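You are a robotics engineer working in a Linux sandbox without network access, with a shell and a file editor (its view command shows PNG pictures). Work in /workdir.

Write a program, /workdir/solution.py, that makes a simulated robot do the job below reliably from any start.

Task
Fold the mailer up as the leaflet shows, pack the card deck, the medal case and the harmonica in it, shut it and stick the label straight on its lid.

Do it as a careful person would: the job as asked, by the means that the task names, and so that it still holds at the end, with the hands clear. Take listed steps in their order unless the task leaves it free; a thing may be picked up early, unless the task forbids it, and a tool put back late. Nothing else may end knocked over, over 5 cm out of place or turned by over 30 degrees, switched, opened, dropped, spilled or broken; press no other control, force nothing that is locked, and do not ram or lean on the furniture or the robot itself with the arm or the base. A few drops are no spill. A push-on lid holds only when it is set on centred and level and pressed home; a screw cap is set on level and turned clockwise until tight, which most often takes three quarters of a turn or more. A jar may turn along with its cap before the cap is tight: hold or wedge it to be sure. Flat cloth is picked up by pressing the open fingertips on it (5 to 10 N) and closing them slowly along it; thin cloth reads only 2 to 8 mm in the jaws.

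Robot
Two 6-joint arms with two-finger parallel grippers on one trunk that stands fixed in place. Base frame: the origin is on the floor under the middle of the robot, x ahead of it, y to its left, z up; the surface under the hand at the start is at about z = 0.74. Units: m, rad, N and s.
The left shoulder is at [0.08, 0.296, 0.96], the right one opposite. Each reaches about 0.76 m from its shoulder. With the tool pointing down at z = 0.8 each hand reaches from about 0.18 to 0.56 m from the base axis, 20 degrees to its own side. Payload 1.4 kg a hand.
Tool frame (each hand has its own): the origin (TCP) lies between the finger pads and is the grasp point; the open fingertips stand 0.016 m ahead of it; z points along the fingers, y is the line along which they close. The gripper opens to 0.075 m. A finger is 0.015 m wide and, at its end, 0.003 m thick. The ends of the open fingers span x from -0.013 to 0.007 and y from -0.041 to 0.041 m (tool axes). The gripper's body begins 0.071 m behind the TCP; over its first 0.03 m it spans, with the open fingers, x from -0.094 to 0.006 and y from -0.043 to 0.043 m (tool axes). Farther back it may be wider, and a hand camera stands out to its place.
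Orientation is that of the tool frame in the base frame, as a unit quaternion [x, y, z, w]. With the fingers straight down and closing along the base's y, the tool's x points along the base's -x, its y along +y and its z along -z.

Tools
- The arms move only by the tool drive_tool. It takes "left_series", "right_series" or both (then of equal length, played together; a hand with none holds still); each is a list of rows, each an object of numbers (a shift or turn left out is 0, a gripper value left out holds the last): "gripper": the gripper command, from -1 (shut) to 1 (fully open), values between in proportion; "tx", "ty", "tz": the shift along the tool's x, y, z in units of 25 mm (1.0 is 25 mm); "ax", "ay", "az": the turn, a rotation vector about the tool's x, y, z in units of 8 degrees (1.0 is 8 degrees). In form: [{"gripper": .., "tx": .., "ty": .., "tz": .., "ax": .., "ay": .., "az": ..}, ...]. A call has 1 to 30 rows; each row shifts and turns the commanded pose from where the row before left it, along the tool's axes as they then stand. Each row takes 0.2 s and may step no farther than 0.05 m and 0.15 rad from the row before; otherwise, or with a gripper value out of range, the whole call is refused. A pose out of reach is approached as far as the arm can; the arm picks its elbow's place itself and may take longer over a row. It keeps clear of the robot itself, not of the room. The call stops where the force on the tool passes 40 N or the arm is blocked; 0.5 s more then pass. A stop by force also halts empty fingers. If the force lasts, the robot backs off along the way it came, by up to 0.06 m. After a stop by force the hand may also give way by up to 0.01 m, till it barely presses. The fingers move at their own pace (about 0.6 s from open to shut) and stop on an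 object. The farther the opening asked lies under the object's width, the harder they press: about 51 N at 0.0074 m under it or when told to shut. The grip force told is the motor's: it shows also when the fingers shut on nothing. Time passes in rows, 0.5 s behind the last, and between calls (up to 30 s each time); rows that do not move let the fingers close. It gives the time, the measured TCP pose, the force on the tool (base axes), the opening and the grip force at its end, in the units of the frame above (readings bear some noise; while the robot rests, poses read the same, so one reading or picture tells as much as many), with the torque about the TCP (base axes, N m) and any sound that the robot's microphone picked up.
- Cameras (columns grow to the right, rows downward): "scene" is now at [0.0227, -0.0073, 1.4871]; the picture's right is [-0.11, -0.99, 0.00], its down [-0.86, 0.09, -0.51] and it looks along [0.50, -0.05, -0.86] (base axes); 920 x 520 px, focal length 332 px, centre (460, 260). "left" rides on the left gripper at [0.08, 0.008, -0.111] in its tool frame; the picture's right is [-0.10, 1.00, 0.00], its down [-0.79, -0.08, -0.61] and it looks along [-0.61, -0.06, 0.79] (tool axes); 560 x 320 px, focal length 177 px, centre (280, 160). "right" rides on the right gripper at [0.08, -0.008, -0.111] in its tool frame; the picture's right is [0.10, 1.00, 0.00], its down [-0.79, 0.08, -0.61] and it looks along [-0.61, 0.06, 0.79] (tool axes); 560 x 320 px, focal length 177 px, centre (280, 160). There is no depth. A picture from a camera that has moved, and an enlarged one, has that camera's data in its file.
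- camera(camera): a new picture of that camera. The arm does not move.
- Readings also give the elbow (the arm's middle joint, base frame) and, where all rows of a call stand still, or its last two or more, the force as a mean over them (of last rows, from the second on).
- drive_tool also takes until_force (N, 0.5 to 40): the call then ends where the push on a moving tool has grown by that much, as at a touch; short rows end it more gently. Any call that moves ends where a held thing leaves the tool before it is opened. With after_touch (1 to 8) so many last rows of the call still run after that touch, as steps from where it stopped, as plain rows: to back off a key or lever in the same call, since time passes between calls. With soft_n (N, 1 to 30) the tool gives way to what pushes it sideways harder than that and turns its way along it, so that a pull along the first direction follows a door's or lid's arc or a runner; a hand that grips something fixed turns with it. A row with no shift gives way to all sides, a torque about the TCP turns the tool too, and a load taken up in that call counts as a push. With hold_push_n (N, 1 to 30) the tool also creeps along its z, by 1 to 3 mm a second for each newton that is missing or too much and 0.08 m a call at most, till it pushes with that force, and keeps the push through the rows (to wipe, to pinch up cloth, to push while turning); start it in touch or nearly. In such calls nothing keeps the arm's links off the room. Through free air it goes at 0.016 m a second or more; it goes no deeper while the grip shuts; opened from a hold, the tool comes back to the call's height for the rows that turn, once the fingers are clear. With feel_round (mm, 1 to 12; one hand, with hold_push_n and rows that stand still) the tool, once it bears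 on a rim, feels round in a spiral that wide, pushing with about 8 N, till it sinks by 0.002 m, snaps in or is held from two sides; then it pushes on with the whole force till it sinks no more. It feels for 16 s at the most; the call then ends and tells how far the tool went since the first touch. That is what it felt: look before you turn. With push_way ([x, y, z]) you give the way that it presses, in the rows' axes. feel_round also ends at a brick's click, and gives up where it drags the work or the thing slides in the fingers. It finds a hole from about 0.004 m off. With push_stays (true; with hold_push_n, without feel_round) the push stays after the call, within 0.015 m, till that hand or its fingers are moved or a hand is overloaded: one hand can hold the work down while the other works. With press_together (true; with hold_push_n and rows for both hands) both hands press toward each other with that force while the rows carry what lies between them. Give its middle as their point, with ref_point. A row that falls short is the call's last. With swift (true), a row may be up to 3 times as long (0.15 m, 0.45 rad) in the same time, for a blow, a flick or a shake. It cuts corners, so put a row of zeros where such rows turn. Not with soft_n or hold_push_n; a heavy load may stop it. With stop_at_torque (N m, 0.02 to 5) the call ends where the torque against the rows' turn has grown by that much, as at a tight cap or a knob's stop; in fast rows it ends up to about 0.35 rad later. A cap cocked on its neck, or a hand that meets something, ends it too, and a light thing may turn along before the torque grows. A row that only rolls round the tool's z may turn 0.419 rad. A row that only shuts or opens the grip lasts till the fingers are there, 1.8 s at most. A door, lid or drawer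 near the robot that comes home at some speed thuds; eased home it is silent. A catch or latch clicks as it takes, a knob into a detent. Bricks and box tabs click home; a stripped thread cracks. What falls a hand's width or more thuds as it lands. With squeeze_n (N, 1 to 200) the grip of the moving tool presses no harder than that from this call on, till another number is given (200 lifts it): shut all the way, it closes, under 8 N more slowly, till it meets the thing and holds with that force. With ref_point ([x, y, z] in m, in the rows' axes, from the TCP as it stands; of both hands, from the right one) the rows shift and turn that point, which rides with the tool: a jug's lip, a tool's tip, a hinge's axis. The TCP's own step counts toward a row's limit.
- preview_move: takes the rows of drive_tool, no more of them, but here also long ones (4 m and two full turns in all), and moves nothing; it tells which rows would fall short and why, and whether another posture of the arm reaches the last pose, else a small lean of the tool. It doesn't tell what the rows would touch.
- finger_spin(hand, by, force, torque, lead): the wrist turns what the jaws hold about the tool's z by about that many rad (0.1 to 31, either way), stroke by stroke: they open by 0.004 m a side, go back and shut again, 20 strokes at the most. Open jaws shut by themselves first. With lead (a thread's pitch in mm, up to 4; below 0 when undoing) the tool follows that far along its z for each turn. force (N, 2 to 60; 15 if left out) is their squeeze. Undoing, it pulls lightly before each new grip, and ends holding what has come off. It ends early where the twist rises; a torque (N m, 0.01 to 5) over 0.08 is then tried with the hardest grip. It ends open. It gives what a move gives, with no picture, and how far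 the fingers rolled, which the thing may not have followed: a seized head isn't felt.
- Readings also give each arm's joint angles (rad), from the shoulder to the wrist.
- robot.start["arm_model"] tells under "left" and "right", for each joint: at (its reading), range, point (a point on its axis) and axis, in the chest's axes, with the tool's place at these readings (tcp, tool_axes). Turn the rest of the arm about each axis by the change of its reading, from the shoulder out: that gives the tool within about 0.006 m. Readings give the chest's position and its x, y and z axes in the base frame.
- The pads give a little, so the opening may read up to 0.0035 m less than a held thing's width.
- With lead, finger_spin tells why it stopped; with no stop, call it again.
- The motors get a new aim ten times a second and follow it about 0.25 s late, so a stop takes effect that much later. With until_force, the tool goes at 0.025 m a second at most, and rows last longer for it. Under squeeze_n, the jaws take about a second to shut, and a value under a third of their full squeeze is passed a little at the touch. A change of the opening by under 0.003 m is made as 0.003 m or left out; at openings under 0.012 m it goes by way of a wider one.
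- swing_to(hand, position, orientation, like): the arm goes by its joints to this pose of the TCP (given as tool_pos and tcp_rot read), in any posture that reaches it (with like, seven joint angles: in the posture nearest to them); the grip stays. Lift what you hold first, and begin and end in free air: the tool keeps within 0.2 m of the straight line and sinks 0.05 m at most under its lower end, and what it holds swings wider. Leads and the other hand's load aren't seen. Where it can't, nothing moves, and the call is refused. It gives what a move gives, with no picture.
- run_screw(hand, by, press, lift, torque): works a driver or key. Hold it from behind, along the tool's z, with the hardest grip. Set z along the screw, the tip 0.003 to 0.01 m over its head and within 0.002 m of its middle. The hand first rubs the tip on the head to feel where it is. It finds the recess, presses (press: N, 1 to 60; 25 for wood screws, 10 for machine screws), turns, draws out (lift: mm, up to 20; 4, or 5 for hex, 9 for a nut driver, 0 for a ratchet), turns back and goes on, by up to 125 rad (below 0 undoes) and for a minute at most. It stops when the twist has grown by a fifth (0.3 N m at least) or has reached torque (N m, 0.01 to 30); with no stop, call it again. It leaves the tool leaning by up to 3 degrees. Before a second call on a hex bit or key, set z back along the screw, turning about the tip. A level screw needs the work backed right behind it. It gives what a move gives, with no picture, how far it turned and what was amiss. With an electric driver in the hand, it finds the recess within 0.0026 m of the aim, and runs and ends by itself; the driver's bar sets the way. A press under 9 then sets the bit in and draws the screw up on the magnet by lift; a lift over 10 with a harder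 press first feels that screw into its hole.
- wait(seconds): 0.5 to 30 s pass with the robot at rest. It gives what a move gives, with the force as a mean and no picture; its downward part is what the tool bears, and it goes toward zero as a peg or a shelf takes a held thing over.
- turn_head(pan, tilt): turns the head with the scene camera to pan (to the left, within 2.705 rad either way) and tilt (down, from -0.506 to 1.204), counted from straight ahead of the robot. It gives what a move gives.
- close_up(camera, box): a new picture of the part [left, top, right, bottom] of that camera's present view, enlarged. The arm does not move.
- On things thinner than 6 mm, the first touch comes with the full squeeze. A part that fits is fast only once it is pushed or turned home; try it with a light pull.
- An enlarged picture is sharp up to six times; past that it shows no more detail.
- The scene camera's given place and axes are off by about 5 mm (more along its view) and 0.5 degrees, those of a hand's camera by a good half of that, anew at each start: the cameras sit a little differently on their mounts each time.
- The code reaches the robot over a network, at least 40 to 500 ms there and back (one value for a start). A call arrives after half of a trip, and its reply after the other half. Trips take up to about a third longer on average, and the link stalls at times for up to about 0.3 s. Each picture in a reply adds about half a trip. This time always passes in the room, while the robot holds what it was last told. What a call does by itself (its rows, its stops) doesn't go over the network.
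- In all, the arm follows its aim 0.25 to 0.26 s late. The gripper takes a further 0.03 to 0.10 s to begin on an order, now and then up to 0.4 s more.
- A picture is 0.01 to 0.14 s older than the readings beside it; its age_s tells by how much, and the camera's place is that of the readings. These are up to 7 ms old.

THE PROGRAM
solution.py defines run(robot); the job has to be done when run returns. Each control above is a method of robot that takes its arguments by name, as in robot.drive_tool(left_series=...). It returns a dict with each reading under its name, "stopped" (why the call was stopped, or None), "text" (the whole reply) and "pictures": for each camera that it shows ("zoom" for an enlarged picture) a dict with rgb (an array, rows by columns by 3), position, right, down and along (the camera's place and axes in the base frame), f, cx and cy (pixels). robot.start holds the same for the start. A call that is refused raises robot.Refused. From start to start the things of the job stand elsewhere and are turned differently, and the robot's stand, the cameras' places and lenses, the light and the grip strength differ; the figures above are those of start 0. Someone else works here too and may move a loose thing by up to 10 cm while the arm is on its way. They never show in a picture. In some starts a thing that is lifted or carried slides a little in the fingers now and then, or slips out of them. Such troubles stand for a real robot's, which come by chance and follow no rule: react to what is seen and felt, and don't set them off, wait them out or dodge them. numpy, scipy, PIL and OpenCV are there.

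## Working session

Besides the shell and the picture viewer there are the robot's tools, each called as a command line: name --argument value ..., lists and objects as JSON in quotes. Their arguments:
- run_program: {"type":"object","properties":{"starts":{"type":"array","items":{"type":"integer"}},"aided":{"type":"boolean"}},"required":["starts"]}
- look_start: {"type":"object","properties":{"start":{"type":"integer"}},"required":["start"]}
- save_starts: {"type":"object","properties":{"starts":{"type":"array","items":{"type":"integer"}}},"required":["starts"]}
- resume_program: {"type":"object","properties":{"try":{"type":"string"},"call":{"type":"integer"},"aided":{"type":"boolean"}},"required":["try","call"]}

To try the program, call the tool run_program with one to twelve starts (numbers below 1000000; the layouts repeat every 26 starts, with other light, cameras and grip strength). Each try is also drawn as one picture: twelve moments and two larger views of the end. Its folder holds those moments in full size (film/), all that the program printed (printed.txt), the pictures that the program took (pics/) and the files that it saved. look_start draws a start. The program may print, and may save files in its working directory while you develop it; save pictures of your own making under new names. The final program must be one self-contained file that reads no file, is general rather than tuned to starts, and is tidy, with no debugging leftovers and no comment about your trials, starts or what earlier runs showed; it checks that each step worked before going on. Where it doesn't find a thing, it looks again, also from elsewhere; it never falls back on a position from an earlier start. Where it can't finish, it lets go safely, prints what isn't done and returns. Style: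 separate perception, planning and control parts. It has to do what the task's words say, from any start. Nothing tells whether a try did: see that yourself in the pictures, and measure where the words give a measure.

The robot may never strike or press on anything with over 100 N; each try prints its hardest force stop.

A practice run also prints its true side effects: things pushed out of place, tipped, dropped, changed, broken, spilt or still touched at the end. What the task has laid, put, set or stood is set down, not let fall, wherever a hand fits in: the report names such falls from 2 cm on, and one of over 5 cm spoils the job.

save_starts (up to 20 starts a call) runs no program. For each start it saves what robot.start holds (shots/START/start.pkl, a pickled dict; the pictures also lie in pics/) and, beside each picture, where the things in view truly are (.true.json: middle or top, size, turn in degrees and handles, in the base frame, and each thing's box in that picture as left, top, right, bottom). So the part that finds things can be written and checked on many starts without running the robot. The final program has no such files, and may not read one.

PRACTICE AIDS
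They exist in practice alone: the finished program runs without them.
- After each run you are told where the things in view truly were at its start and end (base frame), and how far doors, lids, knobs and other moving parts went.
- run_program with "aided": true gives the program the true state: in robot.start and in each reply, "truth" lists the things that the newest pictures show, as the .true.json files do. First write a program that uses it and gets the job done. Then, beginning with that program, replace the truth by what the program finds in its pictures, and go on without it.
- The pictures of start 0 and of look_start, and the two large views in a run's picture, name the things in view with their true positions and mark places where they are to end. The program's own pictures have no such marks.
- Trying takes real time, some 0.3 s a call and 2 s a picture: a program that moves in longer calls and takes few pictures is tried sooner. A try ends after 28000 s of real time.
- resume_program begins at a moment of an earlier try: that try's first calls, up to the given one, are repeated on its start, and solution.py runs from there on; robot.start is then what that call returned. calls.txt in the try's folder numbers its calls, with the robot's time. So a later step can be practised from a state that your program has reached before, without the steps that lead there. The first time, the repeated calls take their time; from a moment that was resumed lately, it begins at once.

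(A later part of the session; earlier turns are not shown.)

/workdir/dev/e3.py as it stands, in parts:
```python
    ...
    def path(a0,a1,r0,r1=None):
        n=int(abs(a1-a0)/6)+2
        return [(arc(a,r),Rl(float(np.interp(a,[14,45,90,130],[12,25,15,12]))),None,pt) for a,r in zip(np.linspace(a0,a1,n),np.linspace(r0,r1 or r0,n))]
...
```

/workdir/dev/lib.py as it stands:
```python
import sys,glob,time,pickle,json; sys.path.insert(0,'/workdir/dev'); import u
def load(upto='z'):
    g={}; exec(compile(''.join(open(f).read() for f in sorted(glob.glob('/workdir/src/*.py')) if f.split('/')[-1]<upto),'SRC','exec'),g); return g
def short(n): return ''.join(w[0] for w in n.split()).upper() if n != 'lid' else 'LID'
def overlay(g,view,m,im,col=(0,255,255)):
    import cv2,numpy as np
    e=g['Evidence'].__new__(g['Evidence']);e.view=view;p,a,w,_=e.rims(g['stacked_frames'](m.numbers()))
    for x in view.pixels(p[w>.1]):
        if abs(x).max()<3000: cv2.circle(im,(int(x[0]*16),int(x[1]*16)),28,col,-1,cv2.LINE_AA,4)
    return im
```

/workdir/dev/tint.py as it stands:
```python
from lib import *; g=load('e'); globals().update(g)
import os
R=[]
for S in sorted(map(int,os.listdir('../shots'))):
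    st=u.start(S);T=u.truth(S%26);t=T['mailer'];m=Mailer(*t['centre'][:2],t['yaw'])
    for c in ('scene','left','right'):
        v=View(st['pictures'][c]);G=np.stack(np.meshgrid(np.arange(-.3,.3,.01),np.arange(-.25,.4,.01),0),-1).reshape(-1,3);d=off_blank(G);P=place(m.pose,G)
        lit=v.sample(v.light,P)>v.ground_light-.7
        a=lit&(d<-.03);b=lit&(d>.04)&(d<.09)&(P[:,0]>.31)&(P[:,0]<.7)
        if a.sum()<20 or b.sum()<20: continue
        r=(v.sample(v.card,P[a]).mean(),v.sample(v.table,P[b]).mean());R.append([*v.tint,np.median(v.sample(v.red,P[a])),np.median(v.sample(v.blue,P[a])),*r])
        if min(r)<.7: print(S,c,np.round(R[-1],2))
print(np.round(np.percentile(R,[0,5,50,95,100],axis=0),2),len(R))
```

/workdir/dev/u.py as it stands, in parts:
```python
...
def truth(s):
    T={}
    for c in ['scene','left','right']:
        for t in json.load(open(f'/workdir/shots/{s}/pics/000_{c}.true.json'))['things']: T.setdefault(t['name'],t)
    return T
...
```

```bash
cd /workdir/dev; python3 tint.py; python3 - <<'E'
import sys;sys.path.insert(0,'/workdir/dev');import u
for S in (26,27,38):
    for s in (S,S-26): T=u.truth(s);print(s,T['mailer']['centre'],T['mailer']['yaw'],T['harmonica']['centre'])
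E
cd ..; sed -n '/^def fold_ear/,/^def stroke2/p' exp/prim.py; cat exp/p2.py exp/right3.py
```

```text
10 right [-0.06 -0.21  0.29 -0.23  0.99  0.7 ]
11 left [-0.03 -0.3   0.29 -0.24  0.96  0.69]
19 scene [-0.02 -0.31  0.32 -0.32  1.    0.66]
23 right [-0.02 -0.24  0.28 -0.23  0.89  0.62]
38 scene [-0.09 -0.25  0.28 -0.22  0.99  0.68]
43 right [-0.05 -0.24  0.3  -0.24  0.97  0.63]
45 scene [-0.08 -0.25  0.35 -0.32  1.    0.65]
[[-0.23 -0.36  0.26 -0.33  0.78  0.62]
 [-0.13 -0.33  0.27 -0.29  0.89  0.7 ]
 [-0.07 -0.23  0.29 -0.23  1.    0.91]
 [-0.   -0.16  0.32 -0.17  1.    0.99]
 [ 0.15 -0.11  0.35 -0.16  1.    1.  ]] 138
26 [0.507, 0.155, 0.741] -164.0 [0.438, -0.406, 0.748]
0 [0.507, 0.155, 0.741] -164.0 [0.438, -0.406, 0.748]
27 [0.406, -0.023, 0.741] -50.0 [0.353, -0.29, 0.748]
1 [0.406, -0.023, 0.741] -50.0 [0.353, -0.29, 0.748]
38 [0.41, 0.033, 0.741] -87.0 [0.296, -0.266, 0.748]
12 [0.41, 0.033, 0.741] -87.0 [0.296, -0.266, 0.748]
def fold_ear(b, name, top=135, hold=10):
    P = name.split()[0]; m = b.m; wall = PANELS[name].parent; a = m.angles[name]; sy = 1 if wall == 'back wall' else -1
    w0 = m.angles[wall]; extra = (lambda x: {wall: np.interp(x, [0, 90, 140], [w0, w0 + 3, w0 + 4])}) if sy > 0 else (lambda x: {})
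    T = sweep(m, name, (SIGN[P] * .139, sy * .074), np.r_[a - 18, np.linspace(a, top, 19)], .075, a - 5, extra); T[0].mailer = m
    for t in T: t.force = t.force + EZ * np.interp(t.mailer.angles[name], [50, 90, 130], [.3, 0, -.2]) * np.linalg.norm(t.force)
    t0 = time.time(); path, margin = plan_pokes(b.room, P, T); I = inverse(m.pose)[:3, :3]
    log('   check ear', name, 'margin %.3f' % margin, 't %.1f' % (time.time() - t0), [np.round(I @ w.axes[:, 2], 1).tolist() for w in path[::10]], [np.round(I @ w.axes[:, 0], 1).tolist() for w in path[::10]])
    b.travel(P, path[0]); b.c.move(P, *path, pace=.01); b.st(P, 'ear end'); b.look(half=.12, at=(SIGN[P] * .09, sy * .03, .04), need={name: top})
    if hold: b.c.wait(hold)
    w = path[len(path) // 3].but(force=0 * EZ)
    b.c.move(P, *[p.but(force=0 * EZ) for p in path[:len(path) // 3:-2]], w, w.but(-.03 * w.axes[:, 2] + .02 * EZ), pace=.015)
    b.look('rest', half=.15, at=(SIGN[P] * .06, 0, .04), need={name: 80}); assume(b, **{name: 80})

def stroke2(m, shares, panel, reach, rows, camera, opening, moment, step=5):
def roll2(b, P, top=215, hold=12):
    s = SIGN[P]; see = dict(half=.13, at=(s * .11, 0, .04)); inner = P + ' inner wall'
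    for k in range(4):
        m = b.m; out = m.way(s, 0, 0); th = m.angles[P + ' outer wall']; a = total(m, P)
        h = edge_height(m, inner, (s * .2487, 0)); flat = h < .008; d = 0 if flat else min(.016, h - .003); lean = 10 if flat else 24; N = 5
        rows = [(a, th, m.angles[P + ' wall top'], lean, d, N, 0, .048)] + [r for r in [(25, 13, 6, lean, d, N, 1, .048), (45, 30, 8, 24, d + .005, N * .5, 1, .048), (62, 48, 8, 28, .042, 0, 1.3, .048), (104, 90, 8, 28, .042, 0, 1.5, .048), (120, 90, 20, 28, .042, 0, 4, .048), (188, 90, 86, 20, .042, 0, 5, .048),
            (205, 90, 88, 10, .042, -1, 5, .04)] if r[0] > a + 5]
        path, st = side_stroke2(m, P, rows); b.check2(P, path, st, 'side'); b.check(P, *path)
        A = np.array([total(x, P) for x in st]); n = np.argmax(A > 50)
        if flat: dz = flick(b, P, path[:n], out)
        else:
            w = path[0].but(force=0 * EZ); b.travel(P, w.but(out * .02 + .005 * EZ)); b.c.move(P, w.but(out * .008), w); b.c.move(P, *path[:n + 1], pace=.012)
        b.look('part', **see, need={inner: 5})
        if total(b.m, P) > 25 or 'DRY' in globals(): break
    else: raise Setback('flick')
    b.c.move(P, *path[n:], pace=.012); b.st(P, 'rolled'); b.look(**see); b.c.wait(hold)
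    w = path[-1].but(force=0 * EZ); b.c.move(P, w, w.but(-out * .01 + .03 * EZ), w.but(out * .0 + .11 * EZ), pace=.015); b.look('rest', **see)
    assume(b, **{P + '_outer_wall': 50, P + '_wall_top': 47, P + '_inner_wall': 20})
def nut2(m, P, theta0, phi0, y=.008):
    s = SIGN[P]; inward = m.way(-s, 0, 0); cam = m.way(0, -1, 0); path, states = [], []; cap = np.interp(phi0, [70, 100], [42, 62])
    def add(st, at, toward, lean, opening, tilt):
        A = aimed(leaning(inward, lean), cam) @ turned(EY, -tilt)
        path.append(Waypoint(A, at, fingertip(A, toward, opening), opening)); states.append(st)
    for alpha, theta, gap, lift in ramp([(theta0 + phi0, theta0, .005, .007), (theta0 + phi0 + 8, theta0 + 8, 0, .007), (90 + phi0, 90, -.002, .006), (max(210, 95 + phi0), 90, -.002, 0)], 8):
        phi = alpha - theta; top = min(phi * .8, 50 + phi * .25)
        st = m.folded({P + ' outer wall': theta, P + ' wall top': top, P + ' inner wall': phi - top}); F = st.frames()
        outer = place(F[P + ' outer wall'], [s * .148, y, -CARD / 2 - gap]); inner = place(F[P + ' inner wall'], [s * .212, y, -CARD / 2]); up = -F[P + ' inner wall'][:3, 2]
        d = inner + up * lift - outer; want = np.degrees(np.arctan2(d[2], d @ inward))
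        add(st, inner + up * (lift * np.clip((cap - want) / 8 + 1, 0, 1) + max(gap, 0)), inward, min(cap, want), np.linalg.norm(d), 26)
    for phi, z, tilt in ((130, .046, 28), (140, .038, 32), (150, .03, 36), (158, .024, 40), (165, .021, 42)):
        d = np.radians(180 - phi); add(side_state(m, P, 90, phi), m.point(s * .098, y, z), -inward, 0, .0084 + (.074 - z) * np.tan(d) + .0015 / np.cos(d), tilt)
    return path, states
def crack(b, P):
    s = SIGN[P]; m = b.m; c = b.c; see = dict(half=.13, at=(s * .11, 0, .04))
    path, st = nut2(m, P, m.angles[P + ' outer wall'], m.angles[P + ' wall top'] + m.angles[P + ' inner wall'])
    b.check2(P, path, st, 'nut'); b.check(P, *path); log('   check', [(int(w.opening * 1e3), int(np.degrees(np.arccos(-w.axes[2, 2])))) for w in path])
    b.travel(P, path[0].but(-.045 * path[0].axes[:, 2]))
    for part in np.array_split(np.arange(len(path)), 4):
        c.move(P, *[path[i] for i in part], pace=.008); b.st(P, 'nom %d' % total(st[part[-1]], P)); b.look(**see)
        if b.m.angles[P + ' wall top'] < 35 and 'DRY' not in globals(): raise Setback('top')
    w = Waypoint(path[-1].axes, m.point(s * .095, .008, .021), TIP, 0); c.settings = {'squeeze_n': 15}; c.move(P, w); c.grip(P, 15); b.st(P); b.look('15N', **see); b.save('sq')
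    c.grip(P, 4)
    for f in (12, 20):
        c.move(P, w.but(-.008 * EZ, force=-f * EZ)); b.st(P); b.look('down', **see)
    w = w.but(target=place(c.hands[P].pose, TIP)); c.settings = {'squeeze_n': 200}; c.move(P, w, *[w.but(opening=.024)] * 3, w.but(.01 * EZ, opening=.024), w.but(.09 * EZ, opening=.024), pace=.012); b.look('open', **see)
def seat(b, P):
    s = SIGN[P]; m = b.m; c = b.c; see = dict(half=.13, at=(s * .11, 0, .04))
    w = Waypoint(aimed(-EZ, m.way(0, -1, 0)) @ turned(EY, -25), m.point(s * .0935, 0, .077), TIP + EX * .005, 0); b.check(P, w)
    b.travel(P, w.but(.015 * EZ)); c.move(P, w, w.but(force=-22 * EZ)); b.st(P); c.wait(8); c.move(P, w, w.but(.04 * EZ)); b.look('seated', **see)
PALM = np.array([.006, 0, -.071])
def edge_press(b, P, forces=(15, 24)):
    s = SIGN[P]; m = b.m; c = b.c; see = dict(half=.13, at=(s * .11, 0, .04)); inward = m.way(-s, 0, 0)
    A = aimed(leaning(inward, 38), inward); w = Waypoint(A, m.point(s * .091, 0, .078), (-.016, 0, .004), 0); b.check(P, w)
    b.travel(P, w.but(.02 * EZ)); c.move(P, w)
    for f in forces: c.move(P, w.but(force=-f * EZ)); b.st(P); b.look('edge', **see)
    c.wait(5); c.move(P, w, w.but(.04 * EZ)); b.look('seated', **see)
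def run(robot):
    b = Lab(robot, CAL12); c = b.c; dry_look(b); P = 'right'; s = 1; m = b.m; see = dict(half=.13, at=(s * .11, 0, .04)); inward = m.way(-s, 0, 0)
    def axes(lean, tilt): return aimed(leaning(inward, lean), m.way(0, -1, 0)) @ turned(EY, -tilt)
    w0 = Waypoint(axes(0, 38), m.point(s * .084, .024, .016), TIP, .036); w1 = Waypoint(axes(0, 38), m.point(s * .095, .024, .016), TIP, 0); b.check(P, w0, w1)
    c.settings = {'squeeze_n': 200}; c.move(P, w0); b.st(P); b.look('placed', **see)
    c.move(P, w1, pace=.004); c.move(P, *[w1] * 4); b.st(P); b.look('squeezed', **see); b.save('sq')
    c.grip(P, 4); b.look('4N', **see)
    w = Waypoint(axes(0, 40), m.point(s * .095, -.034, .076), PALM, 0); log('   check', mm(place(inverse(m.pose), place(w.pose, TIP)))); b.check(P, w)
    for f in (8, 16, 24):
        c.move(P, w.but(force=-f * EZ)); b.st(P); b.look('down', **see)
    c.settings = {'squeeze_n': 200}; c.move(P, *[w.but(force=-24 * EZ, opening=.036)] * 3); b.st(P); b.look('opened', **see)
    w = w.but(opening=.036); c.move(P, w, w.but(.01 * EZ), w.but(.09 * EZ), pace=.012); b.look('off', **see); b.save('cracked')
    if b.m.angles['right outer wall'] < 85 and 'DRY' not in globals(): return
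    edge_press(b, 'right'); unpinch(b, 'left'); park(b, 'left'); park(b, 'right'); b.look('box', half=.2); b.save('box')
```

```bash
cd /workdir && cat exp/side2.py exp/right1.py exp/right2.py | cut -c1-330
```

```text
def run(robot):
    b = Lab(robot, CAL12); c = b.c; dry_look(b); P = 'left'; s = -1; m = b.m; see = dict(half=.13, at=(s * .11, 0, .04))
    w = c.hands[P].goal; c.move(P, w.but(.01 * EZ), w.but(.09 * EZ), pace=.012); b.look('lifted', **see); log(robot.start.keys()); log(b.robot.last['text'])
    if b.m.angles['left outer wall'] < 85: return
    m = b.m; c.settings = {'squeeze_n': 200}
    w = Waypoint(aimed(-EZ, m.way(0, -1, 0)) @ turned(EY, -25), m.point(s * .0935, 0, .077), TIP + EX * .005, 0); b.check(P, w)
    b.travel(P, w.but(.015 * EZ)); c.move(P, w)
    for f in (8, 15, 22):
        c.move(P, w.but(force=-f * EZ)); b.st(P); b.look('down', **see)
    c.move(P, w.but(force=-8 * EZ))
    path = plan_back_push(b, 'right'); b.check('right', *path); b.travel('right', path[0]); c.move('right', *path); b.st('right'); b.look('pushed', **see)
    c.move(P, w.but(force=-22 * EZ)); b.st(P); b.look('down', **see); c.wait(20); b.look('waited', **see); c.move('right', path[0]); c.move(P, w, w.but(.04 * EZ)); b.look('off', **see); b.save('side')
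def run(robot):
    b = Lab(robot, CAL12); c = b.c; dry_look(b)
    park(b, 'right'); grip = (-.055, 42, -1); pinch(b, 'left', grip, force=0); slide_box(b, 'left', grip, (.39, .0, -90))
    c.move('left', pinch_way(b.m, 'left', *grip, force=14)); b.look('held'); b.save('held')
    fold_ear(b, 'right back ear', 140); fold_ear(b, 'right front ear', 142); b.save('ears')
    if min(b.m.angles['right back ear'], b.m.angles['right front ear']) < 75: return
    roll2(b, 'right'); b.save('rolled'); crack(b, 'right'); b.save('cracked')
    if b.m.angles['right outer wall'] < 85 and 'DRY' not in globals(): return
    seat(b, 'right'); unpinch(b, 'left'); park(b, 'left'); park(b, 'right'); b.look('box', half=.2); b.save('box')
def run(robot):
    b = Lab(robot, CAL12); c = b.c; dry_look(b); P = 'right'
    w = b.hands[P].goal; c.move(P, w.but(b.m.way(1, 0, 0) * .1 + .02 * EZ), pace=.02)
    b.room.mailer = b.m.folded({P + ' outer wall': 50, P + ' wall top': 50, P + ' inner wall': 12})
    b.look('rest', half=.13, at=(.13, 0, .04), need={P + ' outer wall': 50, P + ' wall top': 50, P + ' inner wall': 12})
    crack(b, 'right'); b.save('cracked')
    if b.m.angles['right outer wall'] < 85 and 'DRY' not in globals(): return
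    seat(b, 'right'); unpinch(b, 'left'); park(b, 'left'); park(b, 'right'); b.look('box', half=.2); b.save('box')
```

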